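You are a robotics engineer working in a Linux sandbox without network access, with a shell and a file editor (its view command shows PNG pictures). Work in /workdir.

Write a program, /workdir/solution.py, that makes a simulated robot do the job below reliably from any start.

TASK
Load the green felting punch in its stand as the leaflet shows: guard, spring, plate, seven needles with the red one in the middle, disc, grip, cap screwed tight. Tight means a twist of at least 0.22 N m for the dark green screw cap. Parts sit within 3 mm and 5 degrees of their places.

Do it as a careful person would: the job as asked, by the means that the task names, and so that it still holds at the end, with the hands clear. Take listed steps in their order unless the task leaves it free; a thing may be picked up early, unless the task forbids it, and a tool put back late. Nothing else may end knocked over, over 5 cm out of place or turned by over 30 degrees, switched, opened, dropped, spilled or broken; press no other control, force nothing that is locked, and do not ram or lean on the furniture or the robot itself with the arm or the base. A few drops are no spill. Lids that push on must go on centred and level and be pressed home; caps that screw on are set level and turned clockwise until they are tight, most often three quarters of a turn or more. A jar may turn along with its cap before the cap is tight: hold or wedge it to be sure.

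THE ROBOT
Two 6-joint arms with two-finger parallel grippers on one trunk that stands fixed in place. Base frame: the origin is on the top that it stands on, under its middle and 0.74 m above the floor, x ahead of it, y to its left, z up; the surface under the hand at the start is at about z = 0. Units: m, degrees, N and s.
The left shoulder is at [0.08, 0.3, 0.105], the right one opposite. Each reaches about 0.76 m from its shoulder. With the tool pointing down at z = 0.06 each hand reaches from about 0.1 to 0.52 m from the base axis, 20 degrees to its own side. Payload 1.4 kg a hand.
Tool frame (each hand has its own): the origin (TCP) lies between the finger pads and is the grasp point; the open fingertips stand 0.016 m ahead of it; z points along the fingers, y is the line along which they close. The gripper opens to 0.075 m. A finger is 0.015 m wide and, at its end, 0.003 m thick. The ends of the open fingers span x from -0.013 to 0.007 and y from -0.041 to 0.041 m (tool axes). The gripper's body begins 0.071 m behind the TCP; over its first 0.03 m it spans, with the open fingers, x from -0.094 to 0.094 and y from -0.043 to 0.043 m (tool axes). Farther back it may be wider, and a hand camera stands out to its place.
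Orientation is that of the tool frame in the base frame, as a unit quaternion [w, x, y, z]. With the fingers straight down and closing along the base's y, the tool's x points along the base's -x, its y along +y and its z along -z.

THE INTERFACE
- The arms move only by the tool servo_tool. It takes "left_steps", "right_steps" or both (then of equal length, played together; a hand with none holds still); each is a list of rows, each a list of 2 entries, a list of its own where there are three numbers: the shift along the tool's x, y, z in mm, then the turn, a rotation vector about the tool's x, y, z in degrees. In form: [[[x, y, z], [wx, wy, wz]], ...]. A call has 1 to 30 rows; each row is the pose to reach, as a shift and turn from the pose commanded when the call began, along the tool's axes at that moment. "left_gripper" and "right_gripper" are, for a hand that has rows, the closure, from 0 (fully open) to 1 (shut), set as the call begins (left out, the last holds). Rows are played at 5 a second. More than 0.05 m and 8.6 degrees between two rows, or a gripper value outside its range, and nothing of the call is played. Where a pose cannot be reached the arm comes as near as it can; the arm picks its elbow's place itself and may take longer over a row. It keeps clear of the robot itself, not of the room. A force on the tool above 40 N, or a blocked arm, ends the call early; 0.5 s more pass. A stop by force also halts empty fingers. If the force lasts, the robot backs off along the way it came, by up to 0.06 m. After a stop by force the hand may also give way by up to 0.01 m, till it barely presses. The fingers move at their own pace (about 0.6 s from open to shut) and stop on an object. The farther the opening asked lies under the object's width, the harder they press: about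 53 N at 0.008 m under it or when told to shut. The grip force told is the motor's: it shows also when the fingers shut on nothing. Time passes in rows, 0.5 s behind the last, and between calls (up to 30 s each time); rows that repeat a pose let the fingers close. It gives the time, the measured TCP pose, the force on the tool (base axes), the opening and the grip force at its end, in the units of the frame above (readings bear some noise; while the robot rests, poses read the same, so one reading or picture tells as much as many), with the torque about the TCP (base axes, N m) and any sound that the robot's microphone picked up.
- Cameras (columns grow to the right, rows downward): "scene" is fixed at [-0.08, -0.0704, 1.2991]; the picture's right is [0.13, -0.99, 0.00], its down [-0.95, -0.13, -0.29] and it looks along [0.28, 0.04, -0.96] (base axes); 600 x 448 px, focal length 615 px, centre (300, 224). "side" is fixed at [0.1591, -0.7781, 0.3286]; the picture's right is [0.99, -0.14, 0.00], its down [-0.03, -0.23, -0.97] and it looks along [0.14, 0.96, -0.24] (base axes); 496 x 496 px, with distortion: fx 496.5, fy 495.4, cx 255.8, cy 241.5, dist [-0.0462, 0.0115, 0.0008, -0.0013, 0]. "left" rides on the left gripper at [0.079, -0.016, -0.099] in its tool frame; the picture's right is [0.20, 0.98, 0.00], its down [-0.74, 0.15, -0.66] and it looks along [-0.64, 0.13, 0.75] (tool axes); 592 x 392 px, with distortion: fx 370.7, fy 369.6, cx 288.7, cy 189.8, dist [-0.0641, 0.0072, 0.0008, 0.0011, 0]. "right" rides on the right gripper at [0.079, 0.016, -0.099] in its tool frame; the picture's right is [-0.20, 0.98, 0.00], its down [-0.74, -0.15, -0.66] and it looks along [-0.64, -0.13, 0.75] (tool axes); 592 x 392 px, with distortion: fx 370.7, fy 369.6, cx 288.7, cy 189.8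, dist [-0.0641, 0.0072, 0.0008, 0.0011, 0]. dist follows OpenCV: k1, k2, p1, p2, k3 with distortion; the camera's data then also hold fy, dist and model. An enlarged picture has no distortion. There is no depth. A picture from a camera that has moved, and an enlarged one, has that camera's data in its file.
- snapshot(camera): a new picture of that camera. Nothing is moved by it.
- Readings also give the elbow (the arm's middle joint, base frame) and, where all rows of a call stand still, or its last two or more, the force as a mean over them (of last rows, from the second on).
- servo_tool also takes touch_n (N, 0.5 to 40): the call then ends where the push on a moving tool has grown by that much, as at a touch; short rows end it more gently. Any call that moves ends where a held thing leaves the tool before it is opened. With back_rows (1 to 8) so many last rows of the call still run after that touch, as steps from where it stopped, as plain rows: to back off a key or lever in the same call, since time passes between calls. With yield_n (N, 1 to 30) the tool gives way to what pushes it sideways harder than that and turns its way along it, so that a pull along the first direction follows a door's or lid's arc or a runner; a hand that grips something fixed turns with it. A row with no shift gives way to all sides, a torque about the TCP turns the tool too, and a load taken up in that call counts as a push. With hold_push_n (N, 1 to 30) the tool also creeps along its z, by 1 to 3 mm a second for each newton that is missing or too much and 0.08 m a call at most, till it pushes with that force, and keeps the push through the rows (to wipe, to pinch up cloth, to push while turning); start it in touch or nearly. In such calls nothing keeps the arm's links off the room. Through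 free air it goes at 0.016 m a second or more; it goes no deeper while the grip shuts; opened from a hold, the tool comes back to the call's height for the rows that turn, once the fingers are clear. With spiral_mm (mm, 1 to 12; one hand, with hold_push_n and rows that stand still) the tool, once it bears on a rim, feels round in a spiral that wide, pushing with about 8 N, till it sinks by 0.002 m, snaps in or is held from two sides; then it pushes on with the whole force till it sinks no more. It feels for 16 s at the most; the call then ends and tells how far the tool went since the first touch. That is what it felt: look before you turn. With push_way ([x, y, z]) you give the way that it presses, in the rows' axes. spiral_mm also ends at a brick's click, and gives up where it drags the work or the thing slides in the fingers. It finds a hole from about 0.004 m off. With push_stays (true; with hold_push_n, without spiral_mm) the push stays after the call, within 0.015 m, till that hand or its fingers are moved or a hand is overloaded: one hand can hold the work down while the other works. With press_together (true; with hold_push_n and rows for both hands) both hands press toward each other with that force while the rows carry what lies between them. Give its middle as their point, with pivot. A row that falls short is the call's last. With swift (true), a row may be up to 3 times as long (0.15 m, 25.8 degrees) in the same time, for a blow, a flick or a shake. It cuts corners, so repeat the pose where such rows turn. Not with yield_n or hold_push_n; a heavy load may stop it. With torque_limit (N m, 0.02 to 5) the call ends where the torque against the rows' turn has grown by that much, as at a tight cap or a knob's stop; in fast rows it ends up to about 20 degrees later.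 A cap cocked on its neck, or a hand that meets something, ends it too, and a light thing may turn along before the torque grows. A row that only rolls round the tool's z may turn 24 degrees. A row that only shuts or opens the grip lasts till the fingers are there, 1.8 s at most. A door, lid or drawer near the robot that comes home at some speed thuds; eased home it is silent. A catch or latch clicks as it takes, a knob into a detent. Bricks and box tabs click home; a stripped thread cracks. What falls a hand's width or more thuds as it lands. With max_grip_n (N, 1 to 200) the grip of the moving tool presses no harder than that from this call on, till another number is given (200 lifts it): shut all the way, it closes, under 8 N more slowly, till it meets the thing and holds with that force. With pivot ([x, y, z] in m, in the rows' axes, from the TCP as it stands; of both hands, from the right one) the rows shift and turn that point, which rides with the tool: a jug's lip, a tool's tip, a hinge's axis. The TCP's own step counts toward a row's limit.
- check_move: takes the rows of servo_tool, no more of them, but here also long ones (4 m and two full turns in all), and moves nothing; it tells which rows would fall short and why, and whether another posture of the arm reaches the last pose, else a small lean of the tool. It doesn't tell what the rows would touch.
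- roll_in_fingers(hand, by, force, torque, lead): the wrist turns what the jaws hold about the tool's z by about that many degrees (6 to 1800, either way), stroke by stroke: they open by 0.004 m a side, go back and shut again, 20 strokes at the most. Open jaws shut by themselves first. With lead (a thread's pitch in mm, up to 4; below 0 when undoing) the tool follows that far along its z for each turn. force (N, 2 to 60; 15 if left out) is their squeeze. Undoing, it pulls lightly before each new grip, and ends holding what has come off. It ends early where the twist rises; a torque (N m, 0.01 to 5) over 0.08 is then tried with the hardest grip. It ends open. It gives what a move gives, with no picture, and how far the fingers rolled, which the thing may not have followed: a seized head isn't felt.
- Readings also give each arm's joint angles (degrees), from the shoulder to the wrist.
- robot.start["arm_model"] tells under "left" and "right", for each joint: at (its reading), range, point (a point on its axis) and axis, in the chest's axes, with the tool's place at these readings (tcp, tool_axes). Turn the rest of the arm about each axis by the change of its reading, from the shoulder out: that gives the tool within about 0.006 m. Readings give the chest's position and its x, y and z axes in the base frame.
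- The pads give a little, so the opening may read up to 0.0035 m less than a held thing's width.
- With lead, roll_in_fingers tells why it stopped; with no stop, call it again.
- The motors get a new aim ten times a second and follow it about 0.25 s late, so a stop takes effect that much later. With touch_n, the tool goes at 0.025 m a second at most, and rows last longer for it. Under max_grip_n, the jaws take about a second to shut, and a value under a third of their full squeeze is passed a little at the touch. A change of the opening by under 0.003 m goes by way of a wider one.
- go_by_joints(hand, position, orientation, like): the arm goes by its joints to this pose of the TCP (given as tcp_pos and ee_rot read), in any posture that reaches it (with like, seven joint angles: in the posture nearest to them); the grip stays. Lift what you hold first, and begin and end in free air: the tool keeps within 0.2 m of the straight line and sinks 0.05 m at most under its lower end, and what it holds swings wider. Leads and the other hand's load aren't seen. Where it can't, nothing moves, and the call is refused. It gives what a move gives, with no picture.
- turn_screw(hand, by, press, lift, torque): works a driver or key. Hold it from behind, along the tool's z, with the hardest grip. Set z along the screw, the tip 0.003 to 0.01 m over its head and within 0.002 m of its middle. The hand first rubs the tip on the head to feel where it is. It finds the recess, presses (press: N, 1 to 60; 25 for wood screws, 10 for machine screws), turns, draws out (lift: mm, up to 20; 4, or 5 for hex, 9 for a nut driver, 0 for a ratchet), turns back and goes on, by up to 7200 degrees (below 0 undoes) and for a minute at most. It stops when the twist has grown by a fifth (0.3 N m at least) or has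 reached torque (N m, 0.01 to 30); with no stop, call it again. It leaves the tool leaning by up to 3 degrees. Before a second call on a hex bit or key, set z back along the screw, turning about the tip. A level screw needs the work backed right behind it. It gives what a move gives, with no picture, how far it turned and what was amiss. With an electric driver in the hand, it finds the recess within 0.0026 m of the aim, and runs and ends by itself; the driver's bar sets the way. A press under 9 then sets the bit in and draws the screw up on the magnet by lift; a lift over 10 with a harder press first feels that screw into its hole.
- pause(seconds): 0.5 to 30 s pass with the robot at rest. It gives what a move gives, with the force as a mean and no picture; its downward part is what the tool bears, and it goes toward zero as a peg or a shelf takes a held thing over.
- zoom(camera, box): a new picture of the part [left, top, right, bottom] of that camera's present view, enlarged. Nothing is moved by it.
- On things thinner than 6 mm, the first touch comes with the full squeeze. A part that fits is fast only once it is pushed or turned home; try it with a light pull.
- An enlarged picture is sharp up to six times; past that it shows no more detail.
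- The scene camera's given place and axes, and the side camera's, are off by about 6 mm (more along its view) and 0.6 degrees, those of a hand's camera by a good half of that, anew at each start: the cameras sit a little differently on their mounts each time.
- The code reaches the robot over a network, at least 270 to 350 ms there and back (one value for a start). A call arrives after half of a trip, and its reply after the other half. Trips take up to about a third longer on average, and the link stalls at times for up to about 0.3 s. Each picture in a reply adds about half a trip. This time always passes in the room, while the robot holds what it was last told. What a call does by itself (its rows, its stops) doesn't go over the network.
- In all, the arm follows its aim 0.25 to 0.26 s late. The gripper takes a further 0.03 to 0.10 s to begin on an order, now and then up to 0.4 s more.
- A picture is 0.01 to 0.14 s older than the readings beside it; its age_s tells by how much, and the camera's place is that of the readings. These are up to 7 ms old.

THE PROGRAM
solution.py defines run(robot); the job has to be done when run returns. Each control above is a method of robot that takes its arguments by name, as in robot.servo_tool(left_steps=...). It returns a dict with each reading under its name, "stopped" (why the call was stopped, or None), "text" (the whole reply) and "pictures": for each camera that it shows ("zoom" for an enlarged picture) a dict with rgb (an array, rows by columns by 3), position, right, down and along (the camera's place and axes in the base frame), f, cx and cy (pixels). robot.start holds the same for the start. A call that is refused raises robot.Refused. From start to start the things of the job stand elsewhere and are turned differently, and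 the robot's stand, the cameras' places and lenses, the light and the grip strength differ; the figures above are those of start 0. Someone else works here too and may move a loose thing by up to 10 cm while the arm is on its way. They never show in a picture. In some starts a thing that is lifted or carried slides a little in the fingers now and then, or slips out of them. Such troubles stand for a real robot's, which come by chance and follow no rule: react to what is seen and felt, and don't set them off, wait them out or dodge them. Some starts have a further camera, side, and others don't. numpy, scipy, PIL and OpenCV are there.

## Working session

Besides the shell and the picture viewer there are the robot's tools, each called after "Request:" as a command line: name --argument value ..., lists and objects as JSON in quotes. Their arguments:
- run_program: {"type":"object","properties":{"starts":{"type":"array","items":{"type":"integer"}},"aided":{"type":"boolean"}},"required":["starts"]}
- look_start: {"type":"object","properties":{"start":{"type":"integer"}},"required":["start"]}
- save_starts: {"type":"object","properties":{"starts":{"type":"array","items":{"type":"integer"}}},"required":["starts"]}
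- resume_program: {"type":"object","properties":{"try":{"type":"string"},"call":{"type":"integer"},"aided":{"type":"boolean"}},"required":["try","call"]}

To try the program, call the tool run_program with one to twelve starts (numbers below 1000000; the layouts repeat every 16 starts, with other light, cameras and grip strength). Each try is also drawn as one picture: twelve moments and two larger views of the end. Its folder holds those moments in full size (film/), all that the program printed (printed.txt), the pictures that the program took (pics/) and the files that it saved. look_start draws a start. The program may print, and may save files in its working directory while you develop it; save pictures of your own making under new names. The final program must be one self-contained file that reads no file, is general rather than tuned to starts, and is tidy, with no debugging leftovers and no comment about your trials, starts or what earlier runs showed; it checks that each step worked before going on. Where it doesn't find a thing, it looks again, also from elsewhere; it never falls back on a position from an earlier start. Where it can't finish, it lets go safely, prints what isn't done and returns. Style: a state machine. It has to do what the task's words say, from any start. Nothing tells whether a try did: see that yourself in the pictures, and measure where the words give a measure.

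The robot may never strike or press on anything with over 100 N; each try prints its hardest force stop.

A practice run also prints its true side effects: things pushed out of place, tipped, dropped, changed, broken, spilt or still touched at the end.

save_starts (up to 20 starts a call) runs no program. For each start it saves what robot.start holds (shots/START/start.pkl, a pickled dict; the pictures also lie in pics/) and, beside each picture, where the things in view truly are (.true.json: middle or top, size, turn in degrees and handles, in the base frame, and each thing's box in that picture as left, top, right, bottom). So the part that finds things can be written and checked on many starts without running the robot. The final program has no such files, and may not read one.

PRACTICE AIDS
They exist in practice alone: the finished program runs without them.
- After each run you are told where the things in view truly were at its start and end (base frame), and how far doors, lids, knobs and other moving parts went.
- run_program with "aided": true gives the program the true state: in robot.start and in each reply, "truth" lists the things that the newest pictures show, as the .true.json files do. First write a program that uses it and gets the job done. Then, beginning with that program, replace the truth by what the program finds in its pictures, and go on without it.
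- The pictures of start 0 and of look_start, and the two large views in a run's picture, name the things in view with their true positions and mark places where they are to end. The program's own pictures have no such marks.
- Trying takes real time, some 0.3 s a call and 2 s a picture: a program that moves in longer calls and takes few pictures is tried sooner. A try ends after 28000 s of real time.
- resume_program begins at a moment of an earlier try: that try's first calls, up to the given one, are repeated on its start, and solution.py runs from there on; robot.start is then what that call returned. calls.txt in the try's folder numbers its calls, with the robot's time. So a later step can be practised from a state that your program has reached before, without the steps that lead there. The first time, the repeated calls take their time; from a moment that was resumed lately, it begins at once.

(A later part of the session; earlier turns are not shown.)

```bash
cd /workdir && cat src/vis.py src/shapes.py
```

```text
class View:
    """One undistorted picture and the pose of its camera (columns: right, down, along)."""

    def __init__(self, picture):
        self.T = camera_pose(picture)
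        self.f = float(picture["f"])
        self.centre = np.array([picture["cx"], picture["cy"]]) - 0.5
        self.rgb = np.asarray(picture["rgb"], np.uint8)
        self.size = np.array(self.rgb.shape[1::-1])
        self.smooth = cv2.GaussianBlur(self.rgb.astype(np.float32), (0, 0), 0.7)

    @property
    def eye(self):
        return self.T[:3, 3]

    def project(self, points):
        p = (np.asarray(points, float) - self.eye) @ self.T[:3, :3]
        return self.centre + self.f * p[..., :2] / np.maximum(p[..., 2:], 1.0)

    def rays(self, pixels):
        xy = (np.asarray(pixels, float) - self.centre) / self.f
        return unit(np.concatenate([xy, np.ones_like(xy[..., :1])], -1) @ self.T[:3, :3].T)

    def on_level(self, pixels, height):
        rays = self.rays(pixels)
        return self.eye + rays * ((height - self.eye[2]) / rays[..., 2:])

    def pixels_per_mm(self, point):
        return self.f / max((point - self.eye) @ self.T[:3, 2], 1.0)

    def shows(self, pixels, border=2):
        return ((pixels >= border) & (pixels <= self.size - 1 - border)).all(-1)

    def sample(self, pixels, image=None):
        image = self.smooth if image is None else image
        pixels = np.asarray(pixels, np.float32)
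        grid = pixels.reshape(len(pixels), -1, 2)
        values = cv2.remap(image, grid, None, cv2.INTER_LINEAR, borderMode=cv2.BORDER_REPLICATE)
        return values.reshape(pixels.shape[:-1] + image.shape[2:])


def edge_field(image, blur):
    """Edge direction at each pixel as a doubled-angle vector, near unit length on clear edges."""
    gx = cv2.Sobel(image, cv2.CV_32F, 1, 0, scale=0.125)
    gy = cv2.Sobel(image, cv2.CV_32F, 0, 1, scale=0.125)
    xx, yy, xy = (gx * gx).mean(2), (gy * gy).mean(2), (gx * gy).mean(2)
    floor = max(4 * float(np.percentile(xx + yy, 35)), 0.6)
    return cv2.GaussianBlur(np.dstack([xx - yy, 2 * xy]) / (xx + yy + floor)[..., None], (0, 0), blur)


def circle(radius, height, count=72, centre=(0.0, 0.0)):
    a = np.arange(count) * 2 * np.pi / count
    points = np.c_[centre[0] + radius * np.cos(a), centre[1] + radius * np.sin(a), np.full(count, height)]
    return points, np.c_[-np.sin(a), np.cos(a), np.zeros(count)]


def line(a, b, count):
    a, b = np.asarray(a, float), np.asarray(b, float)
    return a + np.outer((np.arange(count) + 0.5) / count, b - a), np.tile(unit(b - a), (count, 1))


def join(curves):
    return np.vstack([c[0] for c in curves]), np.vstack([c[1] for c in curves])


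def flagged(sharp, rounded):
    """An outline: points, tangents and which of them lie on sharp edges and not on silhouettes."""
    points, tangents = join([*sharp, *rounded])
    return points, tangents, np.arange(len(points)) < sum(len(curve[0]) for curve in sharp)


class Turned:
    """A solid of revolution: its section, its sharp edges and the walls that give a silhouette."""

    CELL = 0.1

    def __init__(self, section, edges, walls):
        section = np.array(section, float)
        self.radius, self.low, self.high = section[:, 0].max(), section[:, 1].min(), section[:, 1].max()
        cells = np.round((section - [0, self.low]) / self.CELL).astype(np.int32) + [0, 1]
        self.solid = np.zeros((cells[:, 1].max() + 2, cells[:, 0].max() + 2), np.uint8)
        cv2.fillPoly(self.solid, [cells], 1)
        self.edges = join(edges)
        self.walls = join([line(*wall) for wall in walls])

    def contains(self, points):
        r = np.minimum(np.hypot(points[..., 0], points[..., 1]) / self.CELL + 0.5, self.solid.shape[1] - 1)
        z = np.clip((points[..., 2] - self.low) / self.CELL + 1.5, 0, self.solid.shape[0] - 1)
        return self.solid[z.astype(int), r.astype(int)] > 0

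    def silhouettes(self, eye):
        (r, z), (dr, dz) = self.walls[0].T, self.walls[1].T
        cosine = (r + dr * (eye[2] - z) / dz) / max(np.hypot(eye[0], eye[1]), 1e-6)
        real = np.abs(cosine) < 1
        for side in (1, -1):
            a = np.arctan2(eye[1], eye[0]) + side * np.arccos(np.clip(cosine, -1, 1))
            points = np.c_[r * np.cos(a), r * np.sin(a), z][real]
            normals = np.c_[dz * np.cos(a), dz * np.sin(a), -dr][real]
            yield points, unit(np.cross(normals, eye - points))

    def outline(self, eye):
        return flagged([self.edges], self.silhouettes(eye))


class Domed(Turned):
    """A solid of revolution whose top edge is rounded with the given radius."""

    def __init__(self, radius, height, rounding, edges, walls):
        a = np.linspace(0, np.pi / 2, 12)
        arc = np.c_[radius - rounding + rounding * np.cos(a), height - rounding + rounding * np.sin(a)]
        super().__init__([(0, 0), (radius, 0), *arc, (0, height)], edges, walls)
        self.rounding = rounding
        self.core = circle(radius - rounding, height - rounding, 96)[0]

    def silhouettes(self, eye):
        yield from super().silhouettes(eye)
        outward, toward = unit(self.core * [1, 1, 0]), eye - self.core
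        a, b = (toward * outward).sum(1), toward[:, 2]
        slope = np.arctan2(b, a) - np.arccos(np.minimum(self.rounding / np.hypot(a, b), 1))
        normals = outward * np.cos(slope)[:, None] + UP * np.sin(slope)[:, None]
        rim, real = self.core + self.rounding * normals, (slope > 0) & (slope < np.pi / 2)
        yield rim[real], unit(np.cross(normals, eye - rim))[real]


class Wire:
    """A round wire along a curve; it shows as two edges, and some marks, and hides next to nothing."""

    def __init__(self, points, tangents, radii, marks=()):
        self.points, self.tangents, self.marks = points, tangents, marks
        self.radii = np.broadcast_to(radii, len(points))
        self.low, self.high = (points[:, 2] - self.radii).min(), (points[:, 2] + self.radii).max()
        self.radius = (np.hypot(*points[:, :2].T) + self.radii).max()

    def contains(self, points):
        return np.zeros(points.shape[:-1], bool)

    def outline(self, eye):
        aside = unit(np.cross(self.tangents, eye - self.points)) * self.radii[:, None]
        facing = [unit(points[:, :2]) @ unit(eye[:2]) > 0.6 for points, _ in self.marks]
        return flagged([], [(self.points + aside, self.tangents), (self.points - aside, self.tangents),
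                            *((points[near], tangents[near]) for (points, tangents), near in zip(self.marks, facing))])


def oblong(x, y, half):
    return (np.abs(x) < half[0]) & (np.abs(y) < half[1])


class Box:
    """An upright box round the origin, by its half sides, the heights of its foot and top, and its bore."""

    def __init__(self, half, low, high, bore=0.0):
        self.half, self.low, self.high, self.bore = np.array(half), low, high, bore
        corners = self.half * [(1, 1), (-1, 1), (-1, -1), (1, -1)]
        ends = [((*corners[i - 1], high), (*corners[i], high)) for i in range(4)]
        ends += [((*corner, low), (*corner, high)) for corner in corners]
        self.edges = join([line(a, b, int(np.linalg.norm(np.subtract(a, b)) / 4) + 1) for a, b in ends])

    def contains(self, points):
        x, y, z = np.moveaxis(points, -1, 0)
        return oblong(x, y, self.half) & (z > self.low) & (z < self.high) & (np.hypot(x, y) >= self.bore)

    def outline(self, eye):
        return flagged([self.edges], [])


class Jaws:
    """The two fingers at an opening, in the tool's frame."""

    low, high = 0.0, 16.0
    OUTER = join([line((5.55, 2.84, 15.89), (5.74, 7.56, -11.15), 20), line((4.89, 0.6, 16.71), (4.89, 1.4, 16.71), 3),
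                  line((5.74, 7.56, -11.15), (6.01, 15.39, -30.49), 12)])
    INNER = join([line((4.81, 0.07, 16.22), (-5.77, 0.07, 16.12), 8),
                  line((-5.77, 0.07, 16.12), (-21.74, 0.21, -1.52), 14)])

    def __init__(self, opening):
        self.half = opening / 2

    def contains(self, points):
        x, y, z = points[..., 0], np.abs(points[..., 1]) - self.half, points[..., 2]
        thickness = np.interp(z, [-70, -30, -11, 16], [18, 15, 7.4, 2.8])
        return (y > 0.3) & (y < thickness) & (x < 5.5) & (x > np.maximum(0.88 * z - 20, -90)) & (z < 16.3) & (z > -95)

    def outline(self, eye):
        curves = []
        for side in (1, -1):
            shown = [self.OUTER, self.INNER] if self.half - side * eye[1] > 8 else [self.OUTER]
            curves += [((points + [0, self.half, 0]) * [1, side, 1], along * [1, side, 1]) for points, along in shown]
        return flagged([], curves)


class Group:
    """Several shapes, each with its pose, as one."""

    def __init__(self, members):
        self.members = [(shape, T, inv(T)) for shape, T in members]
        self.low = min(T[2, 3] + shape.low for shape, T in members)
        self.high = max(T[2, 3] + shape.high for shape, T in members)

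    def contains(self, points):
        return np.any([shape.contains(apply(back, points)) for shape, _, back in self.members], 0)

    def outline(self, eye):
        outlines = [(T, *shape.outline(apply(back, eye))) for shape, T, back in self.members]
        points, tangents = join([(apply(T, points), tangents @ T[:3, :3].T) for T, points, tangents, _ in outlines])
        return points, tangents, np.concatenate([sharp for *_, sharp in outlines])


SIGHT = np.r_[np.arange(1.0, 6.0, 0.5), np.arange(6.0, 30.0, 1.0), np.arange(30.0, 110.0, 2.0)]


def visible_outline(view, shape, T, others=()):
    """The points and tangents of a shape's outline (own frame) that a view shows."""
    eye = apply(inv(T), view.eye)
    points, tangents, sharp = shape.outline(eye)
    sight = points[:, None] + unit(eye - points)[:, None] * SIGHT[:, None]
    hidden = shape.contains(sight) & (sharp[:, None] | (SIGHT >= 6))
    for other, place in others:
        hidden |= other.contains(apply(inv(place) @ T, sight))
    seen = ~hidden.any(1) & view.shows(view.project(apply(T, points)))
    return points[seen], tangents[seen]


def in_picture(view, T, points, tangents):
    """Pixels and unit normals of outline points."""
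    pixels = view.project(apply(T, points))
    along = view.project(apply(T, points + 0.05 * tangents)) - pixels
    return pixels, unit(along[:, ::-1] * [1, -1] + 1e-12)


def moved(T, step, about):
    """A pose shifted by step[:3] and turned by step[3:] about a point."""
    R = rot(step[3:])
    return pose(R @ T[:3, :3], R @ (T[:3, 3] - about) + about + step[:3])


def nearest_edges(view, pixels, normals, reach):
    """Offset along each normal to the likeliest edge, and how clear that edge is (0 to 1)."""
    offsets = np.arange(-np.ceil(2 * reach) - 2, np.ceil(2 * reach) + 2.1, 0.5)
    across = normals[:, None, ::-1] * [1, -1]
    grid = pixels[:, None] + normals[:, None] * offsets[:, None]
    strip = [view.sample(grid + across * k) for k in (-2.0, 0.0, 2.0)]
    profile = sum(strip) / 3
    slope = np.sqrt(((profile[:, 2:] - profile[:, :-2]) ** 2).mean(2))
    sideways = np.sqrt(((strip[2] - strip[0])[:, 2:-2] ** 2).mean(2)) / 4
    before, peak, after = slope[:, :-2], slope[:, 1:-1], slope[:, 2:]
    place = offsets[2:-2] + np.clip(0.25 * (before - after) / (before - 2 * peak + after - 1e-6), -0.25, 0.25)
    clear = peak**2 / (peak**2 + 6 * sideways**2 + 1.5) * ((peak >= before) & (peak > after))
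    best = np.argmax(clear * peak**0.4 * np.exp(-0.5 * (place / reach) ** 2), 1)
    rows = np.arange(len(pixels))
    return place[rows, best], clear[rows, best]


def fit(views, shape, T, others=(), shift=20.0, tilt=10.0, spin=0.01, reaches=(1.3, 0.7, 0.35, 0.15), prior=None):
    """Lay a shape's outline on the edges in the views.

    shift (mm), tilt and spin (degrees) say how far the pose may stray from the prior,
    and reaches (mm) how far edges are sought in each round.
    Returns the pose and, for each view, the share of the outline that lies on an edge.
    """
    prior = T if prior is None else prior
    middle = [0, 0, (shape.low + shape.high) / 2]
    stiffness = 1 / np.r_[[shift] * 3, np.radians([tilt, tilt, spin])] ** 2
    support = [0.0] * len(views)
    for reach in reaches:
        outlines = [visible_outline(view, shape, T, others) for view in views]
        for _ in range(3):
            about, frame = apply(T, middle), np.eye(6)
            frame[3:, 3:] = T[:3, :3]
            stray = np.r_[about - apply(prior, middle), rotvec(T[:3, :3] @ prior[:3, :3].T)]
            H = frame @ np.diag(stiffness) @ frame.T
            g = -H @ stray
            for k, (view, (points, tangents)) in enumerate(zip(views, outlines)):
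                if len(points) < 12:
                    support[k] = 0.0
                    continue
                pixels, normals = in_picture(view, T, points, tangents)
                width = max(reach * view.pixels_per_mm(about), 0.6 + reach)
                offsets, clear = nearest_edges(view, pixels, normals, width)
                J = edge_jacobian(view, apply(T, points), normals, about)
                weights = clear / (1 + (offsets / (0.9 * width)) ** 2) ** 2
                H += J.T @ (J * weights[:, None])
                g += J.T @ (weights * offsets)
                support[k] = float(np.mean(clear * (np.abs(offsets) < 1.0)))
            T = moved(T, np.linalg.solve(H, g), about)
    return T, support


def edge_jacobian(view, points, normals, about):
    p = (points - view.eye) @ view.T[:3, :3]
    slope = np.c_[normals, -(normals * p[:, :2]).sum(1) / p[:, 2]] * (view.f / p[:, 2:]) @ view.T[:3, :3].T
    return np.c_[slope, np.cross(points - about, slope)]


def doubled(normals):
    return np.c_[normals[:, 0] ** 2 - normals[:, 1] ** 2, 2 * normals[:, 0] * normals[:, 1]].astype(np.float32)


def slide(field, pixels, normals, span):
    """Match of an outline with an edge field for every shift of up to span pixels."""
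    padded = cv2.copyMakeBorder(field, span, span, span, span, cv2.BORDER_CONSTANT, value=0)
    cells = np.clip(np.round(pixels).astype(int), 0, np.array(field.shape[1::-1]) - 1)
    low, high = cells.min(0), cells.max(0)
    template = np.zeros((*(high - low + 1)[::-1], 2), np.float32)
    np.add.at(template, (cells[:, 1] - low[1], cells[:, 0] - low[0]), doubled(normals))
    window = padded[low[1]:high[1] + 2 * span + 1, low[0]:high[0] + 2 * span + 1]
    return cv2.matchTemplate(window, template, cv2.TM_CCORR) / len(pixels)


def search(view, shape, T, others=(), span=20.0, depths=(-8, -4, 0, 4, 8), tilts=(0,), spins=(0,), keep=3):
    """The likeliest poses near T, by sliding the outline over the picture (span and depths in mm)."""
    about = apply(T, [0, 0, shape.high])
    shrink = min(1.0, 2.0 / view.pixels_per_mm(about))
    field = edge_field(cv2.resize(view.smooth, None, fx=shrink, fy=shrink, interpolation=cv2.INTER_AREA), 0.7)
    cells = int(span * view.pixels_per_mm(about) * shrink) + 1
    ray = unit(about - view.eye)
    level = unit(np.cross(ray, T[:3, 2]) + 1e-9)
    found = []
    for nod, roll, spin in itertools.product(tilts, tilts, spins):
        turned = moved(T, np.r_[0, 0, 0, np.radians(level * nod + ray * roll + T[:3, 2] * spin)], about)
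        points, tangents = visible_outline(view, shape, turned, others)
        if len(points) < 12:
            continue
        for depth in depths:
            trial = moved(turned, np.r_[ray * depth, 0, 0, 0], about)
            pixels, normals = in_picture(view, trial, points, tangents)
            _, score, _, at = cv2.minMaxLoc(slide(field, (pixels + 0.5) * shrink - 0.5, normals, cells))
            new_ray = view.rays(view.project(about) + (np.array(at) - cells) / shrink)
            found.append((score, moved(trial, np.r_[0, 0, 0, np.cross(ray, new_ray)], view.eye)))
    return [trial for _, trial in sorted(found, key=lambda item: -item[0])[:keep]]


def find(view, shape, T, others=(), shift=20.0, tilt=10.0, spin=0.01, **where):
    """Search for a shape near T and fit it. Returns its pose and support."""
    fits = [fit([view], shape, trial, others, shift, tilt, spin, prior=pose(T[:3, :3], trial[:3, 3]))
            for trial in search(view, shape, T, others, **where)]
    best, support = max(fits, key=lambda item: item[1][0], default=(T, [0.0]))
    return best, support[0]


def best_match(views, shape, trials, others=()):
    """The trial pose whose outline lies best on the edges in the views."""
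    scores = np.zeros(len(trials))
    for view in views:
        field = edge_field(view.smooth, 1.2)
        points, tangents = visible_outline(view, shape, trials[len(trials) // 2], others)
        for k, trial in enumerate(trials if len(points) else ()):
            pixels, normals = in_picture(view, trial, points, tangents)
            scores[k] += (view.sample(pixels, field) * doubled(normals)).sum() / len(points)
    return trials[np.argmax(scores)]


def find_in_pair(views, shape, T, others=(), tilt=10.0, spin=0.01, **where):
    """Find a shape near T in the first view, then along that line of sight in the second, and fit it to both."""
    fits = [(T, [0.0, 0.0])]
    for trial in search(views[0], shape, T, others, depths=(0,), **where):
        trial = fit(views[:1], shape, trial, others, tilt=tilt, spin=spin)[0]
        ray = unit(apply(trial, [0, 0, shape.high / 2]) - views[0].eye)
        trial = best_match(views[1:], shape, [shifted(trial, ray * d) for d in np.arange(-7, 7.1, 0.25)], others)
        fits.append(fit(views, shape, trial, others, tilt=tilt, spin=spin, reaches=(0.7, 0.35, 0.15)))
    return max(fits, key=lambda item: sum(item[1]))


def warmth(rgb):
    """Near 0.6 on red or yellow paint, near 0 on steel."""
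    return (rgb[..., 0] - rgb[..., 2]) / (rgb[..., 0] + rgb[..., 2] + 20)


def hexagon(across_flats, height):
    corners = circle(across_flats / np.sqrt(3), height, 6)[0]
    return [line(corners[i - 1], corners[i], 10) for i in range(6)]


def coil(turns):
    heights = np.interp(turns, [0, 1, 5, 6], [0.6, 1.8, 22.2, 23.4])
    return np.c_[15.7 * np.cos(2 * np.pi * turns), 15.7 * np.sin(2 * np.pi * turns), heights]


HOLES = np.vstack([[0, 0, 20.0], circle(9.0, 20.0, 6)[0]])
TURNS = np.linspace(0, 6, 200)

BARREL = Turned(
    [(15, 48), (23, 48), (23, 60), (20.5, 60), (20.5, 89), (19.4, 92), (18.3, 92), (17.5, 91), (17.5, 51), (15, 51)],
    [circle(19.4, 92), circle(18.3, 92), circle(17.5, 91), *(circle(20.3, z, 48) for z in (89, 86, 83)),
     *hexagon(46, 60)],
    [((20.5, 60), (20.5, 80), 14)])
GUARD = Turned(
    [(13.2, 0), (14, 0), (15, 1.4), (15, 32), (17, 32), (17, 35), (13.2, 35)],
    [circle(17, 35), circle(13.2, 35), circle(17, 32), circle(13.2, 32), circle(15, 1.4)],
    [((15, 2), (15, 32), 22)])
SPRING = Wire(coil(TURNS), unit(coil(TURNS + 0.001) - coil(TURNS - 0.001)), 0.55)
PLATE = Turned(
    [(0, 0), (15.6, 0), (17.1, 1.5), (17.1, 12), (19.6, 12), (19.6, 25), (17.5, 25), (16.8, 24), (16.8, 20), (0, 20)],
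    [circle(19.6, 25), circle(17.5, 25), circle(19.6, 12), circle(17.1, 1.5), *(circle(2.6, 20, 16, h) for h in HOLES)],
    [((19.6, 12), (19.6, 25), 10), ((17.1, 2), (17.1, 12), 8)])
DISC = Turned(
    [(0, 0), (15.4, 0), (16.4, 1), (16.4, 13), (15.4, 14), (0, 14)],
    [circle(15.4, 14), circle(16.4, 13), circle(16.4, 1)],
    [((16.4, 1), (16.4, 13), 10)])
GRIP = Turned(
    [(20.9, 1), (21.9, 0), (24.4, 0), (25.2, 1), (25.2, 19), (24.4, 20), (21.9, 20), (20.9, 19)],
    [circle(24.4, 20), circle(21.9, 20), circle(20.9, 19), circle(25.2, 1), circle(20.9, 1)],
    [((25.2, 1), (25.2, 19), 12)])
RIBS = [line(*apply(upright([0, 0, 0], turn + aside), [(radius, 0, 3), (radius, 0, 35.5)]), 5)
        for turn in np.arange(16) * 22.5 for radius, aside in ((24.5, -2.25), (25.2, 0), (24.5, 2.25))]
CAP = Domed(24.5, 43.7, 6.7, [circle(24.3, 0, 120), *RIBS], [((24.5, 2), (24.5, 36), 12)])
PLAIN_CAP = Domed(24.5, 43.7, 6.7, [circle(24.3, 0, 120)], [((24.5, 2), (24.5, 36), 12)])
STAND = Box((35.4, 43.8), 48, 56, bore=20)
STAND_FOOT = Box((39.6, 61.8), 0, 8)
RACK = Box((14.1, 108.1), 6, 46)
RACK_FOOT = Box((24.2, 111.9), 0, 6)
SLOTS = np.array([(0.0, y, 8.0) for y in range(-90, 91, 30)])
HEAD = circle(0.8, 78, 8)[0]
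PAINT = 59.0


def needle_radius(height):
    return np.interp(height, [36.6, 44.7, PAINT - 0.1, PAINT], [0.55, 0.9, 0.9, 1.02])


NEEDLE = Wire(*line((0, 0, 0), (0, 0, 79), 40), needle_radius(np.linspace(1, 78, 40)))


def trace_needle(view, T, heights, span, swing):
    """The plane through the camera that holds the needle seen near T, and how clearly it shows.

    Its stretch between the heights is sought span mm aside at the upper end, turned by up to swing degrees.
    """
    step = 0.1
    axis = apply(T, np.outer(heights, UP))
    side = unit(np.cross(T[:3, 2], axis[-1] - view.eye))
    slopes = np.outer(np.tan(np.radians(np.arange(-swing, swing + 0.1, 0.2))), heights[-1] - heights)
    half = int((span + slopes.max() + 2) / step)
    pixels = view.project(axis[:, None] + side * step * np.arange(-half, half + 1)[:, None])
    strip = view.sample(pixels)
    slope = np.sqrt((np.gradient(strip, step, axis=1) ** 2).mean(2)) * view.shows(pixels)
    edge = slope / (slope + 25)
    ridge = np.array([np.sqrt(np.roll(row, k) * np.roll(row, -k))
                      for row, k in zip(edge, np.round(needle_radius(heights) / step).astype(int))])
    trials = slopes[:, None] + np.arange(-span, span + step / 2, step)[:, None]
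    cells = np.arange(len(heights)), half + np.round(trials / step).astype(int)
    painted = np.clip(warmth(strip), 0, 0.6) * (heights > PAINT)[:, None]
    best = np.unravel_index((ridge + painted)[cells].sum(2).argmax(), trials.shape[:2])
    ends = (axis + side * trials[best][:, None])[[0, -1]] - view.eye
    return unit(np.cross(*ends)), float(ridge[cells][best].mean())


def needle_colours(view, T, heights):
    """The colours along the side of a needle that faces the camera."""
    near = unit(apply(inv(T), view.eye) * [1, 1, 0])
    return view.sample(view.project(apply(T, np.outer(heights, UP) + near)))


def find_needle(views, T, low, high, span=5.0, swing=12.0):
    """The pose of a needle near T whose stretch from low to high is in sight, and its support in each view."""
    planes, support = zip(*(trace_needle(view, T, np.arange(low, high), span, swing) for view in views))
    planes, ends = np.array(planes), apply(T, [[0, 0, 0], [0, 0, high]])
    for end in ends:
        aside = [plane @ (view.eye - end) for plane, view in zip(planes, views)]
        end += T[:3, :2] @ np.linalg.lstsq(planes @ T[:3, :2], aside, rcond=0.1)[0]
    T = pose(rot(np.cross(T[:3, 2], unit(ends[1] - ends[0]))) @ T[:3, :3], ends[0])
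    heights = np.arange(PAINT - 22, high + 2, 0.25)
    paint = np.mean([np.clip(warmth(needle_colours(view, T, heights)), 0, 0.6) for view in views], 0)
    rise = np.correlate(paint, np.r_[-np.ones(12), 0, np.ones(12)] / 12, "valid")
    if rise.max() < 0.08:
        return T, [0.0] * len(views)
    return T @ upright(UP * (heights[12 + rise.argmax()] - PAINT)), list(support)
```

```bash
cd /workdir && cat src/kin.py src/scene.py; cat t.py; cat lib.py; cat exp/draws2.py; cat tr.sh n.sh tt.py
```

```text
import collections
import contextlib
import functools
import itertools
from dataclasses import dataclass

import cv2
import numpy as np
from scipy.optimize import least_squares
from scipy.spatial.distance import cdist
from scipy.spatial.transform import Rotation

UP = np.array([0.0, 0.0, 1.0])


def unit(v):
    v = np.asarray(v, float)
    return v / np.linalg.norm(v, axis=-1, keepdims=True)


def rot(vector):
    return Rotation.from_rotvec(vector).as_matrix()


def rotvec(matrix):
    return Rotation.from_matrix(matrix).as_rotvec()


def pose(axes, origin):
    T = np.eye(4)
    T[:3, :3], T[:3, 3] = axes, origin
    return T


def inv(T):
    return pose(T[:3, :3].T, -T[:3, :3].T @ T[:3, 3])


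def apply(T, points):
    return np.asarray(points, float) @ T[:3, :3].T + T[:3, 3]


def shifted(T, shift):
    return pose(T[:3, :3], T[:3, 3] + shift)


def raised(T, height):
    return shifted(T, UP * height)


def upright(point, yaw=0.0):
    return pose(rot(UP * np.radians(yaw)), point)


def bearing(vector):
    return np.degrees(np.arctan2(vector[1], vector[0]))


def wrap(angle, period=360.0):
    return (angle + period / 2) % period - period / 2


def tilt_of(T):
    return np.degrees(np.arccos(np.clip(T[2, 2], -1, 1)))


def levelled(T):
    """The axes of a pose after the shortest turn that stands it upright."""
    return Rotation.align_vectors([UP], [T[:3, 2]])[0].as_matrix() @ T[:3, :3]


def apart(A, B):
    """Distance (mm) and angle (degrees) between two poses."""
    return np.linalg.norm(A[:3, 3] - B[:3, 3]), np.degrees(np.linalg.norm(rotvec(A[:3, :3].T @ B[:3, :3])))


def camera_pose(picture):
    axes = np.array([picture["right"], picture["down"], picture["along"]]).T
    return pose(Rotation.from_matrix(axes).as_matrix(), np.array(picture["position"]) * 1000)


class Kinematics:
    """Forward and inverse kinematics of one arm (mm, degrees), built from the arm model."""

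    JOINTS = [0, 1, 3, 4, 5, 6]
    STRAIGHT = np.array([0.0, 0.0, 90.0, 0.0, 90.0, 0.0])
    STRETCHED = 32.0

    def __init__(self, model, chest):
        self.range = np.array(model["range"])[self.JOINTS]
        self.range[2, 0] = self.STRETCHED
        self.zero = np.array(model["at"])[self.JOINTS]
        self.points = (np.array(model["point"])[self.JOINTS] + chest) * 1000
        self.axes = unit(np.array(model["axis"])[self.JOINTS])
        axes = Rotation.from_matrix(np.array(model["tool_axes"]).T).as_matrix()
        self.tool = pose(axes, (np.array(model["tcp"]) + chest) * 1000)
        links = self.links(self.STRAIGHT)
        self.points = np.array([apply(T, p) for T, p in zip(links, self.points)])
        self.axes = np.round([T[:3, :3] @ a for T, a in zip(links, self.axes)])
        self.tool = links[-1] @ self.tool
        self.tool[:3, :3] = np.round(self.tool[:3, :3])
        self.zero = self.STRAIGHT
        self.base = self.points[0, :2].copy()
        self.points[:, 1] = self.tool[1, 3] = self.base[1]
        self.points[2, 0] = self.points[1, 0]
        self.points[5, 2] = self.points[4, 2] = self.points[3, 2]

    def links(self, q):
        T, out = np.eye(4), []
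        turns = rot(self.axes * np.radians(np.asarray(q) - self.zero)[:, None])
        for R, p in zip(turns, self.points):
            T = T @ pose(R, p - R @ p)
            out.append(T)
        return out

    def forward(self, q):
        return self.links(q)[-1] @ self.tool

    def jacobian(self, q, point=None):
        """Motion of a point (mm) and turn of the tool (radians) per radian of each joint."""
        links = self.links(q)
        point = (links[-1] @ self.tool)[:3, 3] if point is None else point
        axes = np.array([T[:3, :3] @ a for T, a in zip(links, self.axes)])
        points = np.array([apply(T, p) for T, p in zip(links, self.points)])
        return np.vstack([np.cross(axes, point - points).T, axes.T])

    def inverse(self, T):
        """Joint angles for a tool pose; beyond the arm's length they lie outside the range."""
        shoulder, elbow, wrist, palm = self.points[1:5]
        whole = T @ inv(self.tool)
        centre = apply(whole, palm)
        swing = np.arctan2(centre[1] - self.base[1], centre[0] - self.base[0])
        R = rot(UP * -swing) @ whole[:3, :3]
        pitch = np.arctan2(-R[2, 0], R[0, 0])
        yaw = np.arcsin(np.clip(R[1, 0], -1, 1))
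        roll = np.arctan2(-R[1, 2], R[1, 1])
        last = palm[0] - wrist[0]
        out = np.linalg.norm(centre[:2] - self.base) - (shoulder[0] - self.base[0]) - last * np.cos(pitch)
        rise = centre[2] - shoulder[2] + last * np.sin(pitch)
        upper, fore = np.linalg.norm(elbow - shoulder), np.linalg.norm(wrist - elbow)
        cosine = np.clip((out**2 + rise**2 - upper**2 - fore**2) / (2 * upper * fore), -1, 1)
        bend = np.arccos(cosine)
        lean = np.arctan2(out, rise) - np.arctan2(fore * np.sin(bend), upper + fore * cosine)
        fold = bend - np.arctan2(wrist[0] - elbow[0], wrist[2] - elbow[2])
        angles = np.degrees([swing, lean, fold, pitch - lean - fold, yaw, roll])
        return self.zero + angles * self.axes.sum(axis=1)

    def margin(self, q):
        """Degrees left to the nearest joint stop."""
        return float(np.minimum(q - self.range[:, 0], self.range[:, 1] - q).min())


@functools.cache
def hand_axes(heading, lean):
    """Tool axes with level jaws: the fingers lean from straight down toward a compass heading."""
    return rot(UP * np.radians(heading)) @ rot([0, np.pi - np.radians(lean), 0])


TABLE = np.mgrid[-80:531:10, -420:441:10, 0:1].reshape(3, -1).T


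class Plan:
    """What a view shows of a level over the table, as if from straight above: rows along x, a pixel a mm."""

    def __init__(self, view, height, cast):
        level = TABLE + UP * height
        seen = level[view.shows(view.project(level))]
        self.corner, far = seen.min(0), seen.max(0)
        grid = np.moveaxis(np.mgrid[:far[0] - self.corner[0] + 1, :far[1] - self.corner[1] + 1, :1][..., 0], 0, -1)
        self.rgb = view.sample(view.project(grid + self.corner))
        self.tone = tones(self.rgb) - cast

    def peaks(self, scores, count):
        """The highest local maxima of a map, as (score, point)."""
        cells = np.argwhere(scores == cv2.dilate(scores, np.ones((21, 21))))
        cells = cells[np.argsort(-scores[tuple(cells.T)])[:count]]
        return [(scores[x, y], self.corner + [x, y, 0]) for x, y in cells]

    def ring(self, centre, inner, outer):
        """The tones between two radii round a point."""
        points = join([circle(radius, 0, 60) for radius in np.linspace(inner, outer, 4)])[0] + centre - self.corner
        cells = np.clip(np.round(points[:, :2]).astype(int), 0, np.array(self.tone.shape[:2]) - 1)
        return self.tone[tuple(cells.T)]

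    def match(self, image, pattern, reach, yaws):
        """The upright pose at which pattern(x, y) lies best on a map, and how well."""
        grid, found = np.mgrid[-reach:reach + 1, -reach:reach + 1], []
        for yaw in yaws:
            kernel = pattern(*np.tensordot(upright([0, 0, 0], -yaw)[:2, :2], grid, 1)).astype(np.float32)
            scores = cv2.filter2D(image, -1, kernel / kernel[kernel > 0].sum(), borderType=cv2.BORDER_CONSTANT)
            found += [(score, upright(point * [1, 1, 0], yaw)) for score, point in self.peaks(scores, 1)]
        return max(found, key=lambda item: item[0])[::-1]


def tones(rgb):
    """Lightness, redness and blueness, on a logarithmic scale."""
    return np.log(rgb + 12) @ np.array([[1, 3, 0], [1, -3, -3], [1, 0, 3]], np.float32) / 3


def colour_cast(views):
    """The tint that a camera gives to the grey table."""
    pixels = [view.project(TABLE) for view in views]
    table = np.vstack([tones(view.sample(at))[view.shows(at)] for view, at in zip(views, pixels)])
    return np.median(table, 0) * np.float32([0, 1, 1])


@dataclass(frozen=True)
class Top:
    """How a round part looks from above."""

    height: float
    radii: tuple    # of the edges of its top
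    rim: tuple      # the radii between which it is judged
    looks: tuple    # lightness against the table, redness, blueness and speckle of the rim, lightness of the middle
    leeway: tuple

    def candidates(self, view, cast):
        """The places that the part may have in a view, as (score, point)."""
        plan = Plan(view, self.height, cast)
        points, tangents = join([circle(radius, 0) for radius in self.radii])
        kernel = np.zeros((61, 61, 2), np.float32)
        np.add.at(kernel, tuple(np.round(points[:, :2] + 30).astype(int).T), doubled(tangents[:, :2] * [-1, 1]))
        field = edge_field(plan.rgb, 0.7)
        roundness = sum(cv2.filter2D(field[..., k], -1, kernel[..., k]) for k in range(2)) / len(points)
        for score, centre in plan.peaks(roundness, 12):
            rim, table = plan.ring(centre, *self.rim), np.median(plan.ring(centre, 28, 40)[:, 0])
            speckle = np.abs(rim[3:, 0] - rim[:-3, 0]).mean()
            looks = np.r_[np.median(rim, 0) - [table, 0, 0], speckle, np.median(plan.ring(centre, 3, 9)[:, 0]) - table]
            record("top", score=score, centre=centre, looks=looks)  #dev
            yield score - 0.13 * np.linalg.norm((looks - self.looks) / self.leeway), centre * [1, 1, 0]


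TOPS = {
    "barrel": Top(92, (19.8, 17.5), (18.2, 19.2), (0.15, -0.22, -0.18, 0.1, -0.7), (0.25, 0.05, 0.05, 0.06, 0.4)),
    "guard": Top(35, (17, 13.2), (14.3, 15.9), (0.25, -0.01, 0, 0.02, -0.1), (0.08, 0.04, 0.04, 0.025, 0.18)),
    "spring": Top(16, (16.5, 14.9), (14.5, 16.9), (-0.2, 0.01, 0.01, 0.13, -0.25), (0.12, 0.04, 0.04, 0.04, 0.12)),
    "plate": Top(25, (19.6, 17), (13, 18.5), (0.32, 0.04, -0.04, 0.05, 0.44), (0.12, 0.04, 0.04, 0.03, 0.12)),
    "disc": Top(10, (16.4,), (9, 13), (-0.87, 0.03, 0, 0.02, -0.85), (0.17, 0.05, 0.05, 0.025, 0.17)),
    "grip": Top(20, (24.8, 21.3), (22.4, 23.8), (-0.06, 0.54, -0.64, 0.05, -0.4), (0.25, 0.12, 0.18, 0.08, 0.3)),
    "cap": Top(38, (24.5,), (14, 22), (-0.5, -0.57, -0.3, 0.07, -0.48), (0.25, 0.15, 0.07, 0.06, 0.3))}


def find_round(name, views, allowed):
    """The likeliest allowed place of a round part in the views of one camera, or None."""
    cast = colour_cast(views)
    found = [item for view in views for item in TOPS[name].candidates(view, cast) if allowed(item[1])]
    score, point = max(found, key=lambda item: item[0], default=(0, None))
    note("found", name, score, point, "next", max([s for s, p in found if np.linalg.norm(p - point) > 25], default=0))  #dev
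    return upright(point) if score > 0.3 else None


def find_rack(view):
    """The rough pose of the rack: a long strip of wood with bare table round it."""
    plan = Plan(view, 25, colour_cast([view]))
    wood = np.clip((plan.tone[..., 1] - plan.tone[..., 2]) / 0.2 - 1, 0, 1)
    T, score = plan.match(wood, lambda x, y: 1.5 * oblong(x, y, (25, 110)) - 0.5 * oblong(x, y, (45, 135)),
                          145, range(-90, 90, 3))
    note("found rack", score)  #dev
    return T if score > 0.55 else None


def find_leaflet(view):
    """The pose of the leaflet's lower edge, with x pointing toward its back."""
    plan = Plan(view, 0, colour_cast([view]))
    white = plan.tone[..., 0] - np.abs(plan.tone[..., 1] - plan.tone[..., 2])
    step = np.clip(white - np.roll(white, 7, axis=0), 0, 0.25) / 0.25
    step[:250] = 0
    T, score = plan.match(step, lambda x, y: 1.0 * oblong(x - 3, y, (2, 210)), 215, np.arange(-45, 45, 0.75))
    note("found leaflet", score)  #dev
    return T if score > 0.35 else None


def bare_spots(view):
    """The points of the table round which a view shows nothing coloured."""
    plan = Plan(view, 0, colour_cast([view]))
    coloured = cv2.dilate(np.abs(cv2.blur(plan.tone[..., 1], (9, 9))), np.ones((91, 91))) > 0.1
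    return np.argwhere(~coloured[::20, ::20]) * 20 + plan.corner[:2]


def standing(view, T, height):
    """The pose on the table of a thing seen at T, going by the line of sight to a height on it."""
    return upright(view.on_level(view.project(apply(T, UP * height)), height) * [1, 1, 0], bearing(T[:2, 0]))


def find_standing(view, shapes, T, spins):
    """The exact pose of shapes that stand together on the table near T, or None."""
    group = Group([(shape, np.eye(4)) for shape in shapes])
    T, support = find(view, group, T, shift=30, tilt=0.01, spin=90, span=10, depths=(-24, 0, 24), spins=spins)
    note("standing", T[:3, 3], bearing(T[:2, 0]), support); show("standing", [view], [(group, T)])  #dev
    return standing(view, T, 50) if support > 0.4 else None
from lib import *
HOLE=Turned([(0,37),(1,37),(1,37.5),(0,37.5)],[circle(1.05,38,24)],[])
for run in ['019_start35','019_start46','019_start44','019_start48','017_start59','017_start57','017_start47','019_start39']:
    st,C=calls(run); R=recs(run); A=[];B=[]
    for x in R:
        if x['kind']=='show' and x['tag']=='rack' and C[x['n']-1][0]=='check_move':
            j=load(run,x['n']-1); vs,P=shown(run,x['n'],C,R,'rack'); v=vs[0]
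            sh=Group([(RACK,np.eye(4)),*((NEEDLE if k in j.needles else HOLE,upright(s)) for k,s in enumerate(SLOTS))])
            T,s=find(v,sh,j.places['rack'],tilt=.02,spin=3,span=12,depths=range(-9,10,3),spins=(-2,0,2),keep=6)
            A.append(P[0][2,3]); B.append(T[2,3])
    print(run,np.round(A,1),np.round(B,1))
cv2.imwrite('v/m.png',overlay(v,[(sh,T)],2))
import pickle,sys,glob,os,json,time
exec(compile(''.join(open(f'/workdir/src/{n}.py').read() for n in ('kin','vis','shapes','arm','scene','job','dev') if os.path.exists(f'/workdir/src/{n}.py')),'/workdir/solution.py','exec'))
from mont import montage
DEV['dir']='/workdir/v/dbg'; DEV['log']=sys.stdout
def calls(run):
    f=open(f'/workdir/runs/{run}/calls.pkl','rb'); start=pickle.load(f); out={}
    while True:
        try: c=pickle.load(f)
        except Exception: return start,out
        if not isinstance(c[2],str): out[c[2].get('n',len(out)+1)]=c
def pic(c):
    p=list(c[2]['pictures'].values())[0]; return dict(p,rgb=cv2.imdecode(p['rgb'],1))
def recs(run): return pickle.load(open(f'/workdir/runs/{run}/records.pkl','rb'))
def overlay(view,items,scale=1,others=()):
    im=cv2.resize(view.rgb[:,:,::-1],None,fx=scale,fy=scale,interpolation=cv2.INTER_CUBIC)
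    for k,(sh,T) in enumerate(items):
        p,t=visible_outline(view,sh,T,others)
        for u in (view.project(apply(T,p))+.5)*scale-.5: cv2.circle(im,tuple(np.round(u*16).astype(int)),12,(255,0,255),-1,cv2.LINE_AA,4)
    return np.ascontiguousarray(im[::-1,::-1]) if view.T[2,1]>0 else im
import inspect
def tune(make,samples,keys=None,its=10,tilt=3,spin=.01,shift=5,reach0=4):
    d={k:p.default for k,p in inspect.signature(make).parameters.items()}; ks=keys or list(d)
    for it in range(its):
        sh=make(**d); shs=[make(**{**d,k:d[k]+.001}) for k in ks]; A=np.eye(len(ks))*2.; b=np.zeros(len(ks)); sup=[]
        reach=reach0 if it<3 else 2 if it<6 else 1
        for x in samples:
            v,T,oth=x
            if shift>.01: T,_=fit([v],sh,T,oth,spin=spin,tilt=tilt,shift=shift,reaches=(reach/5,)); x[1]=T
            eye=apply(inv(T),v.eye); p,t=visible_outline(v,sh,T,oth)
            if len(p)<5: continue
            uv,nn=in_picture(v,T,p,t); o,c=nearest_edges(v,uv,nn,reach); w=c/(1+(o/(.7*reach))**2)**2; sup.append(np.mean(c*(abs(o)<1)))
            Jp=edge_jacobian(v,apply(T,p),nn,apply(T,[0,0,sh.high])); Jd=[]
            for s2 in shs:
                p2=s2.outline(eye)[0]; p2=p2[cdist(p,p2).argmin(1)]; Jd.append(np.clip(((v.project(apply(T,p2))-uv)*nn).sum(1)/.001,-30,30))
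            Jd=np.array(Jd).T; P=np.diag(1/np.r_[[shift]*3,np.radians([tilt]*3)]**2)
            Hpp=Jp.T@(Jp*w[:,None])+P; Hpd=Jp.T@(Jd*w[:,None]); gp=Jp.T@(w*o)
            A+=Jd.T@(Jd*w[:,None])-Hpd.T@np.linalg.solve(Hpp,Hpd); b+=Jd.T@(w*o)-Hpd.T@np.linalg.solve(Hpp,gp)
        for k,s in zip(ks,np.linalg.solve(A,b)): d[k]+=s
    print({k:round(float(x),2) for k,x in d.items()},len(samples),np.round(np.percentile(sup,[10,50,90]),2)); return make(**d)
def plot(series,size=(330,300),title='',lim=None,lines=False):
    im=np.full((size[1],size[0],3),255,np.uint8); al=np.vstack([s for s in series if len(s)] or [np.zeros((1,2))])
    lo,hi=(al.min(0),al.max(0)) if lim is None else np.array(lim,float); sp=np.maximum(hi-lo,1e-3); lo=lo-.08*sp; sp=sp*1.14
    f=lambda p:(int((p[0]-lo[0])/sp[0]*size[0]),int(size[1]-(p[1]-lo[1])/sp[1]*size[1]))
    for ax in (0,1):
        st=min([m*10.**e for m in (1,2,5) for e in range(-3,4)],key=lambda s:abs(np.log(sp[ax]/s/7)))
        for v in np.arange(np.ceil(lo[ax]/st),(lo[ax]+sp[ax])/st)*st:
            a,b=lo.copy(),lo+sp; a[ax]=b[ax]=v; cv2.line(im,f(a),f(b),(150,)*3 if abs(v)<1e-9 else (225,)*3); cv2.putText(im,f'{v:g}',(f(a)[0]+1,f(a)[1]-2),0,.33,(0,0,0))
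    C=[(200,60,0),(0,0,220),(0,150,0),(200,0,200),(0,160,220),(0,0,0)]
    for k,s in enumerate(series):
        for p in s: cv2.circle(im,f(p),2,C[k%6],-1)
        if lines and len(s): cv2.polylines(im,[np.array([f(p) for p in s])],False,C[k%6])
    cv2.putText(im,title,(40,14),0,.45,(0,0,0)); cv2.rectangle(im,(0,0),(size[0]-1,size[1]-1),(0,0,0)); return im
def shown(run,n,C=None,R=None,tag=''):
    C=C or calls(run)[1]; R=R or recs(run); r=[r for r in R if r['kind']=='show' and r['n']==n and tag in r['tag']][0]; vs=[]
    for k,T in enumerate(r['views']):
        v=View(pic(C[n-len(r['views'])+1+k])); v.T=T; vs.append(v)
    return vs,r['poses']
def vws(x):
    vs=[View(p) for p in x['pics']]
    for v,T in zip(vs,x['T']): v.T=T
    return vs
def tru(x,name): return next((t for t in x['truth'] or [] if t['name']==NAMES[name]),{})
def load(run,n):
    global RESUME
    class R: start=pickle.load(open(f'/workdir/runs/{run}/calls.pkl','rb'))
    job=Job(R); RESUME=(run,max(k for k in (int(f[:-4]) for f in os.listdir(f'/workdir/runs/{run}/state')) if k<=n)); return resumed(job,R)
def true_xy(s):
    tr={t['name']:t for k in (s%16,s%16+16) for f in glob.glob(f'/workdir/shots/{k}/pics/*.true.json') for t in json.load(open(f))['things']}
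    p={k:np.array(tr[v]['centre'][:2])*1000 for k,v in NAMES.items() if v in tr}; p.setdefault('barrel',np.array([265,19.] if s%16==1 else [215,-30.])); return p

import os
_S=int(os.getcwd().split('start')[-1]); NEEDLE_PINCH=[0,0.6,0,1.2][_S%4]
def _rk():
    tr=DEV['last'].get('truth') or []; r=[t for t in tr if 'rack' in t['name']]
    return np.r_[np.array(r[0]['centre'])*1000,r[0]['yaw'],r[0]['tilt']] if r else np.zeros(5)
def _nd():
    tr=[t for t in DEV['last'].get('truth') or [] if 'topped' in t['name']]
    t=max(tr,key=lambda t:t['centre'][2]); return t['tilt'],t['foot_top_z']
def _choose(self):
    if not self.fitted: self.fitted.update(guard=np.eye(4),spring=np.eye(4),plate=upright(UP*80))
    if self.part.shape is not NEEDLE: return None
    return "read_rack" if self.needles is None else "draw"
def _draw(self):
    part, rack = self.part, self.places["rack"]; rig=self.rig
    slot=list(self.needles)[0]; top = apply(rack, SLOTS[slot] + UP * NEEDLE.high)
    way = self.approach(part, top, NEEDLE_LIFT, self.blocks("rack"), bearing(rack[:2, 0])); arm = self.arm
    off=[1.5,-1.5,1,-1,2,-2,1.5][slot]; r00=None
    for k in range(4):
        view, rack = self.rack_view(arm, top - UP * 35, 55, self.needles)
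        T, (support,) = find_needle([view], rack @ upright(SLOTS[slot]), 40, 75, span=3, swing=5); r0=_rk()
        self.take(part, upright(apply(T, [0, 0, 45]) - UP * 45+arm.tool()[:3,1]*off*(k==0)), way, 0.01); r1=_rk(); w=arm.opening,DEV['last'][arm.side+'_grasp_force']
        T0=arm.tool(); rig.line(arm,shifted(T0,UP*12),pace=4); dev=(arm.tool()-T0)[:3,3]; F=arm.force; v=rig.look(arm,top-UP*30,40); r2=_rk(); n2=_nd(); jam=r2[2]-r0[2]>1.5
        note('DRAW',NEEDLE_PINCH,slot,k,off,'JAM' if jam else 'free',r1-r0,r2-r0,'dev',dev.round(1),n2[0],w,F[2]); show('lifted',[v])
        if jam: rig.line(arm,T0,pace=4,free=False); self.let_go(107); rig.grip(arm,14)
        self.places['rack']=upright(self.places['rack'][:3,3]+(_rk()-r0)[:3]*[1,1,0],bearing(self.places['rack'][:2,0])+(_rk()-r0)[3])
        if not jam:
            rig.line(arm,raised(arm.tool(),32),pace=6); rig.line(arm,shifted(arm.tool(),rack[:3,0]*-40),pace=8); self.let_go(125); break
    del self.needles[slot]; self.fitted[part.name]=np.eye(4)
    return 'choose'
Job.choose=_choose; Job.draw=_draw; Job.recover=lambda s:None
#!/bin/bash
for d in runs/$1_start*; do echo "${d##*start} $(tail -1 $d/notes.txt | cut -d' ' -f3) $(grep "TROUBLE\|SOUND" $d/notes.txt | head -${2:-3} | sed 's/TROUBLE //' | cut -c1-110 | tr '\n' ' ')"; done
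#!/bin/bash
# n.sh run from to [pattern to drop]
awk -v a=$2 -v b=$3 '{n=substr($1,2,length($1)-2)+0; if(n>=a&&n<=b)print}' runs/$1/notes.txt | grep -v "${4:-trim\|register\|choose}" | sed -E 's/ +/ /g; s/\[ /[/g; s/ \]/]/g' | cut -c1-${5:-170}
from lib import *
run,a,b=sys.argv[1],int(sys.argv[2]),int(sys.argv[3]); pats=sys.argv[4:]
st,C=calls(run)
for n in range(a,b+1):
    if n not in C: continue
    name,k,r=C[n]; side='left' if 'left_steps' in k or k.get('hand')=='left' or k.get('camera')=='left' else 'right'
    s=f"{n} {name} {side} t{r.get('time')} "
    if side+'_tcp_pos' in r: s+=f"{np.array(r[side+'_tcp_pos'])*1000} F{r[side+'_wrist_force']} w{r[side+'_gripper_width']*1000:.1f} "
    ts=[t for t in r.get('truth') or [] if any(p in t['name'] for p in pats)]
    print(s,' | '.join(f"{t['name'].split()[0]} {np.round(np.array(t['centre'])*1000)} y{t.get('yaw')} t{t.get('tilt')}" for t in ts))
```

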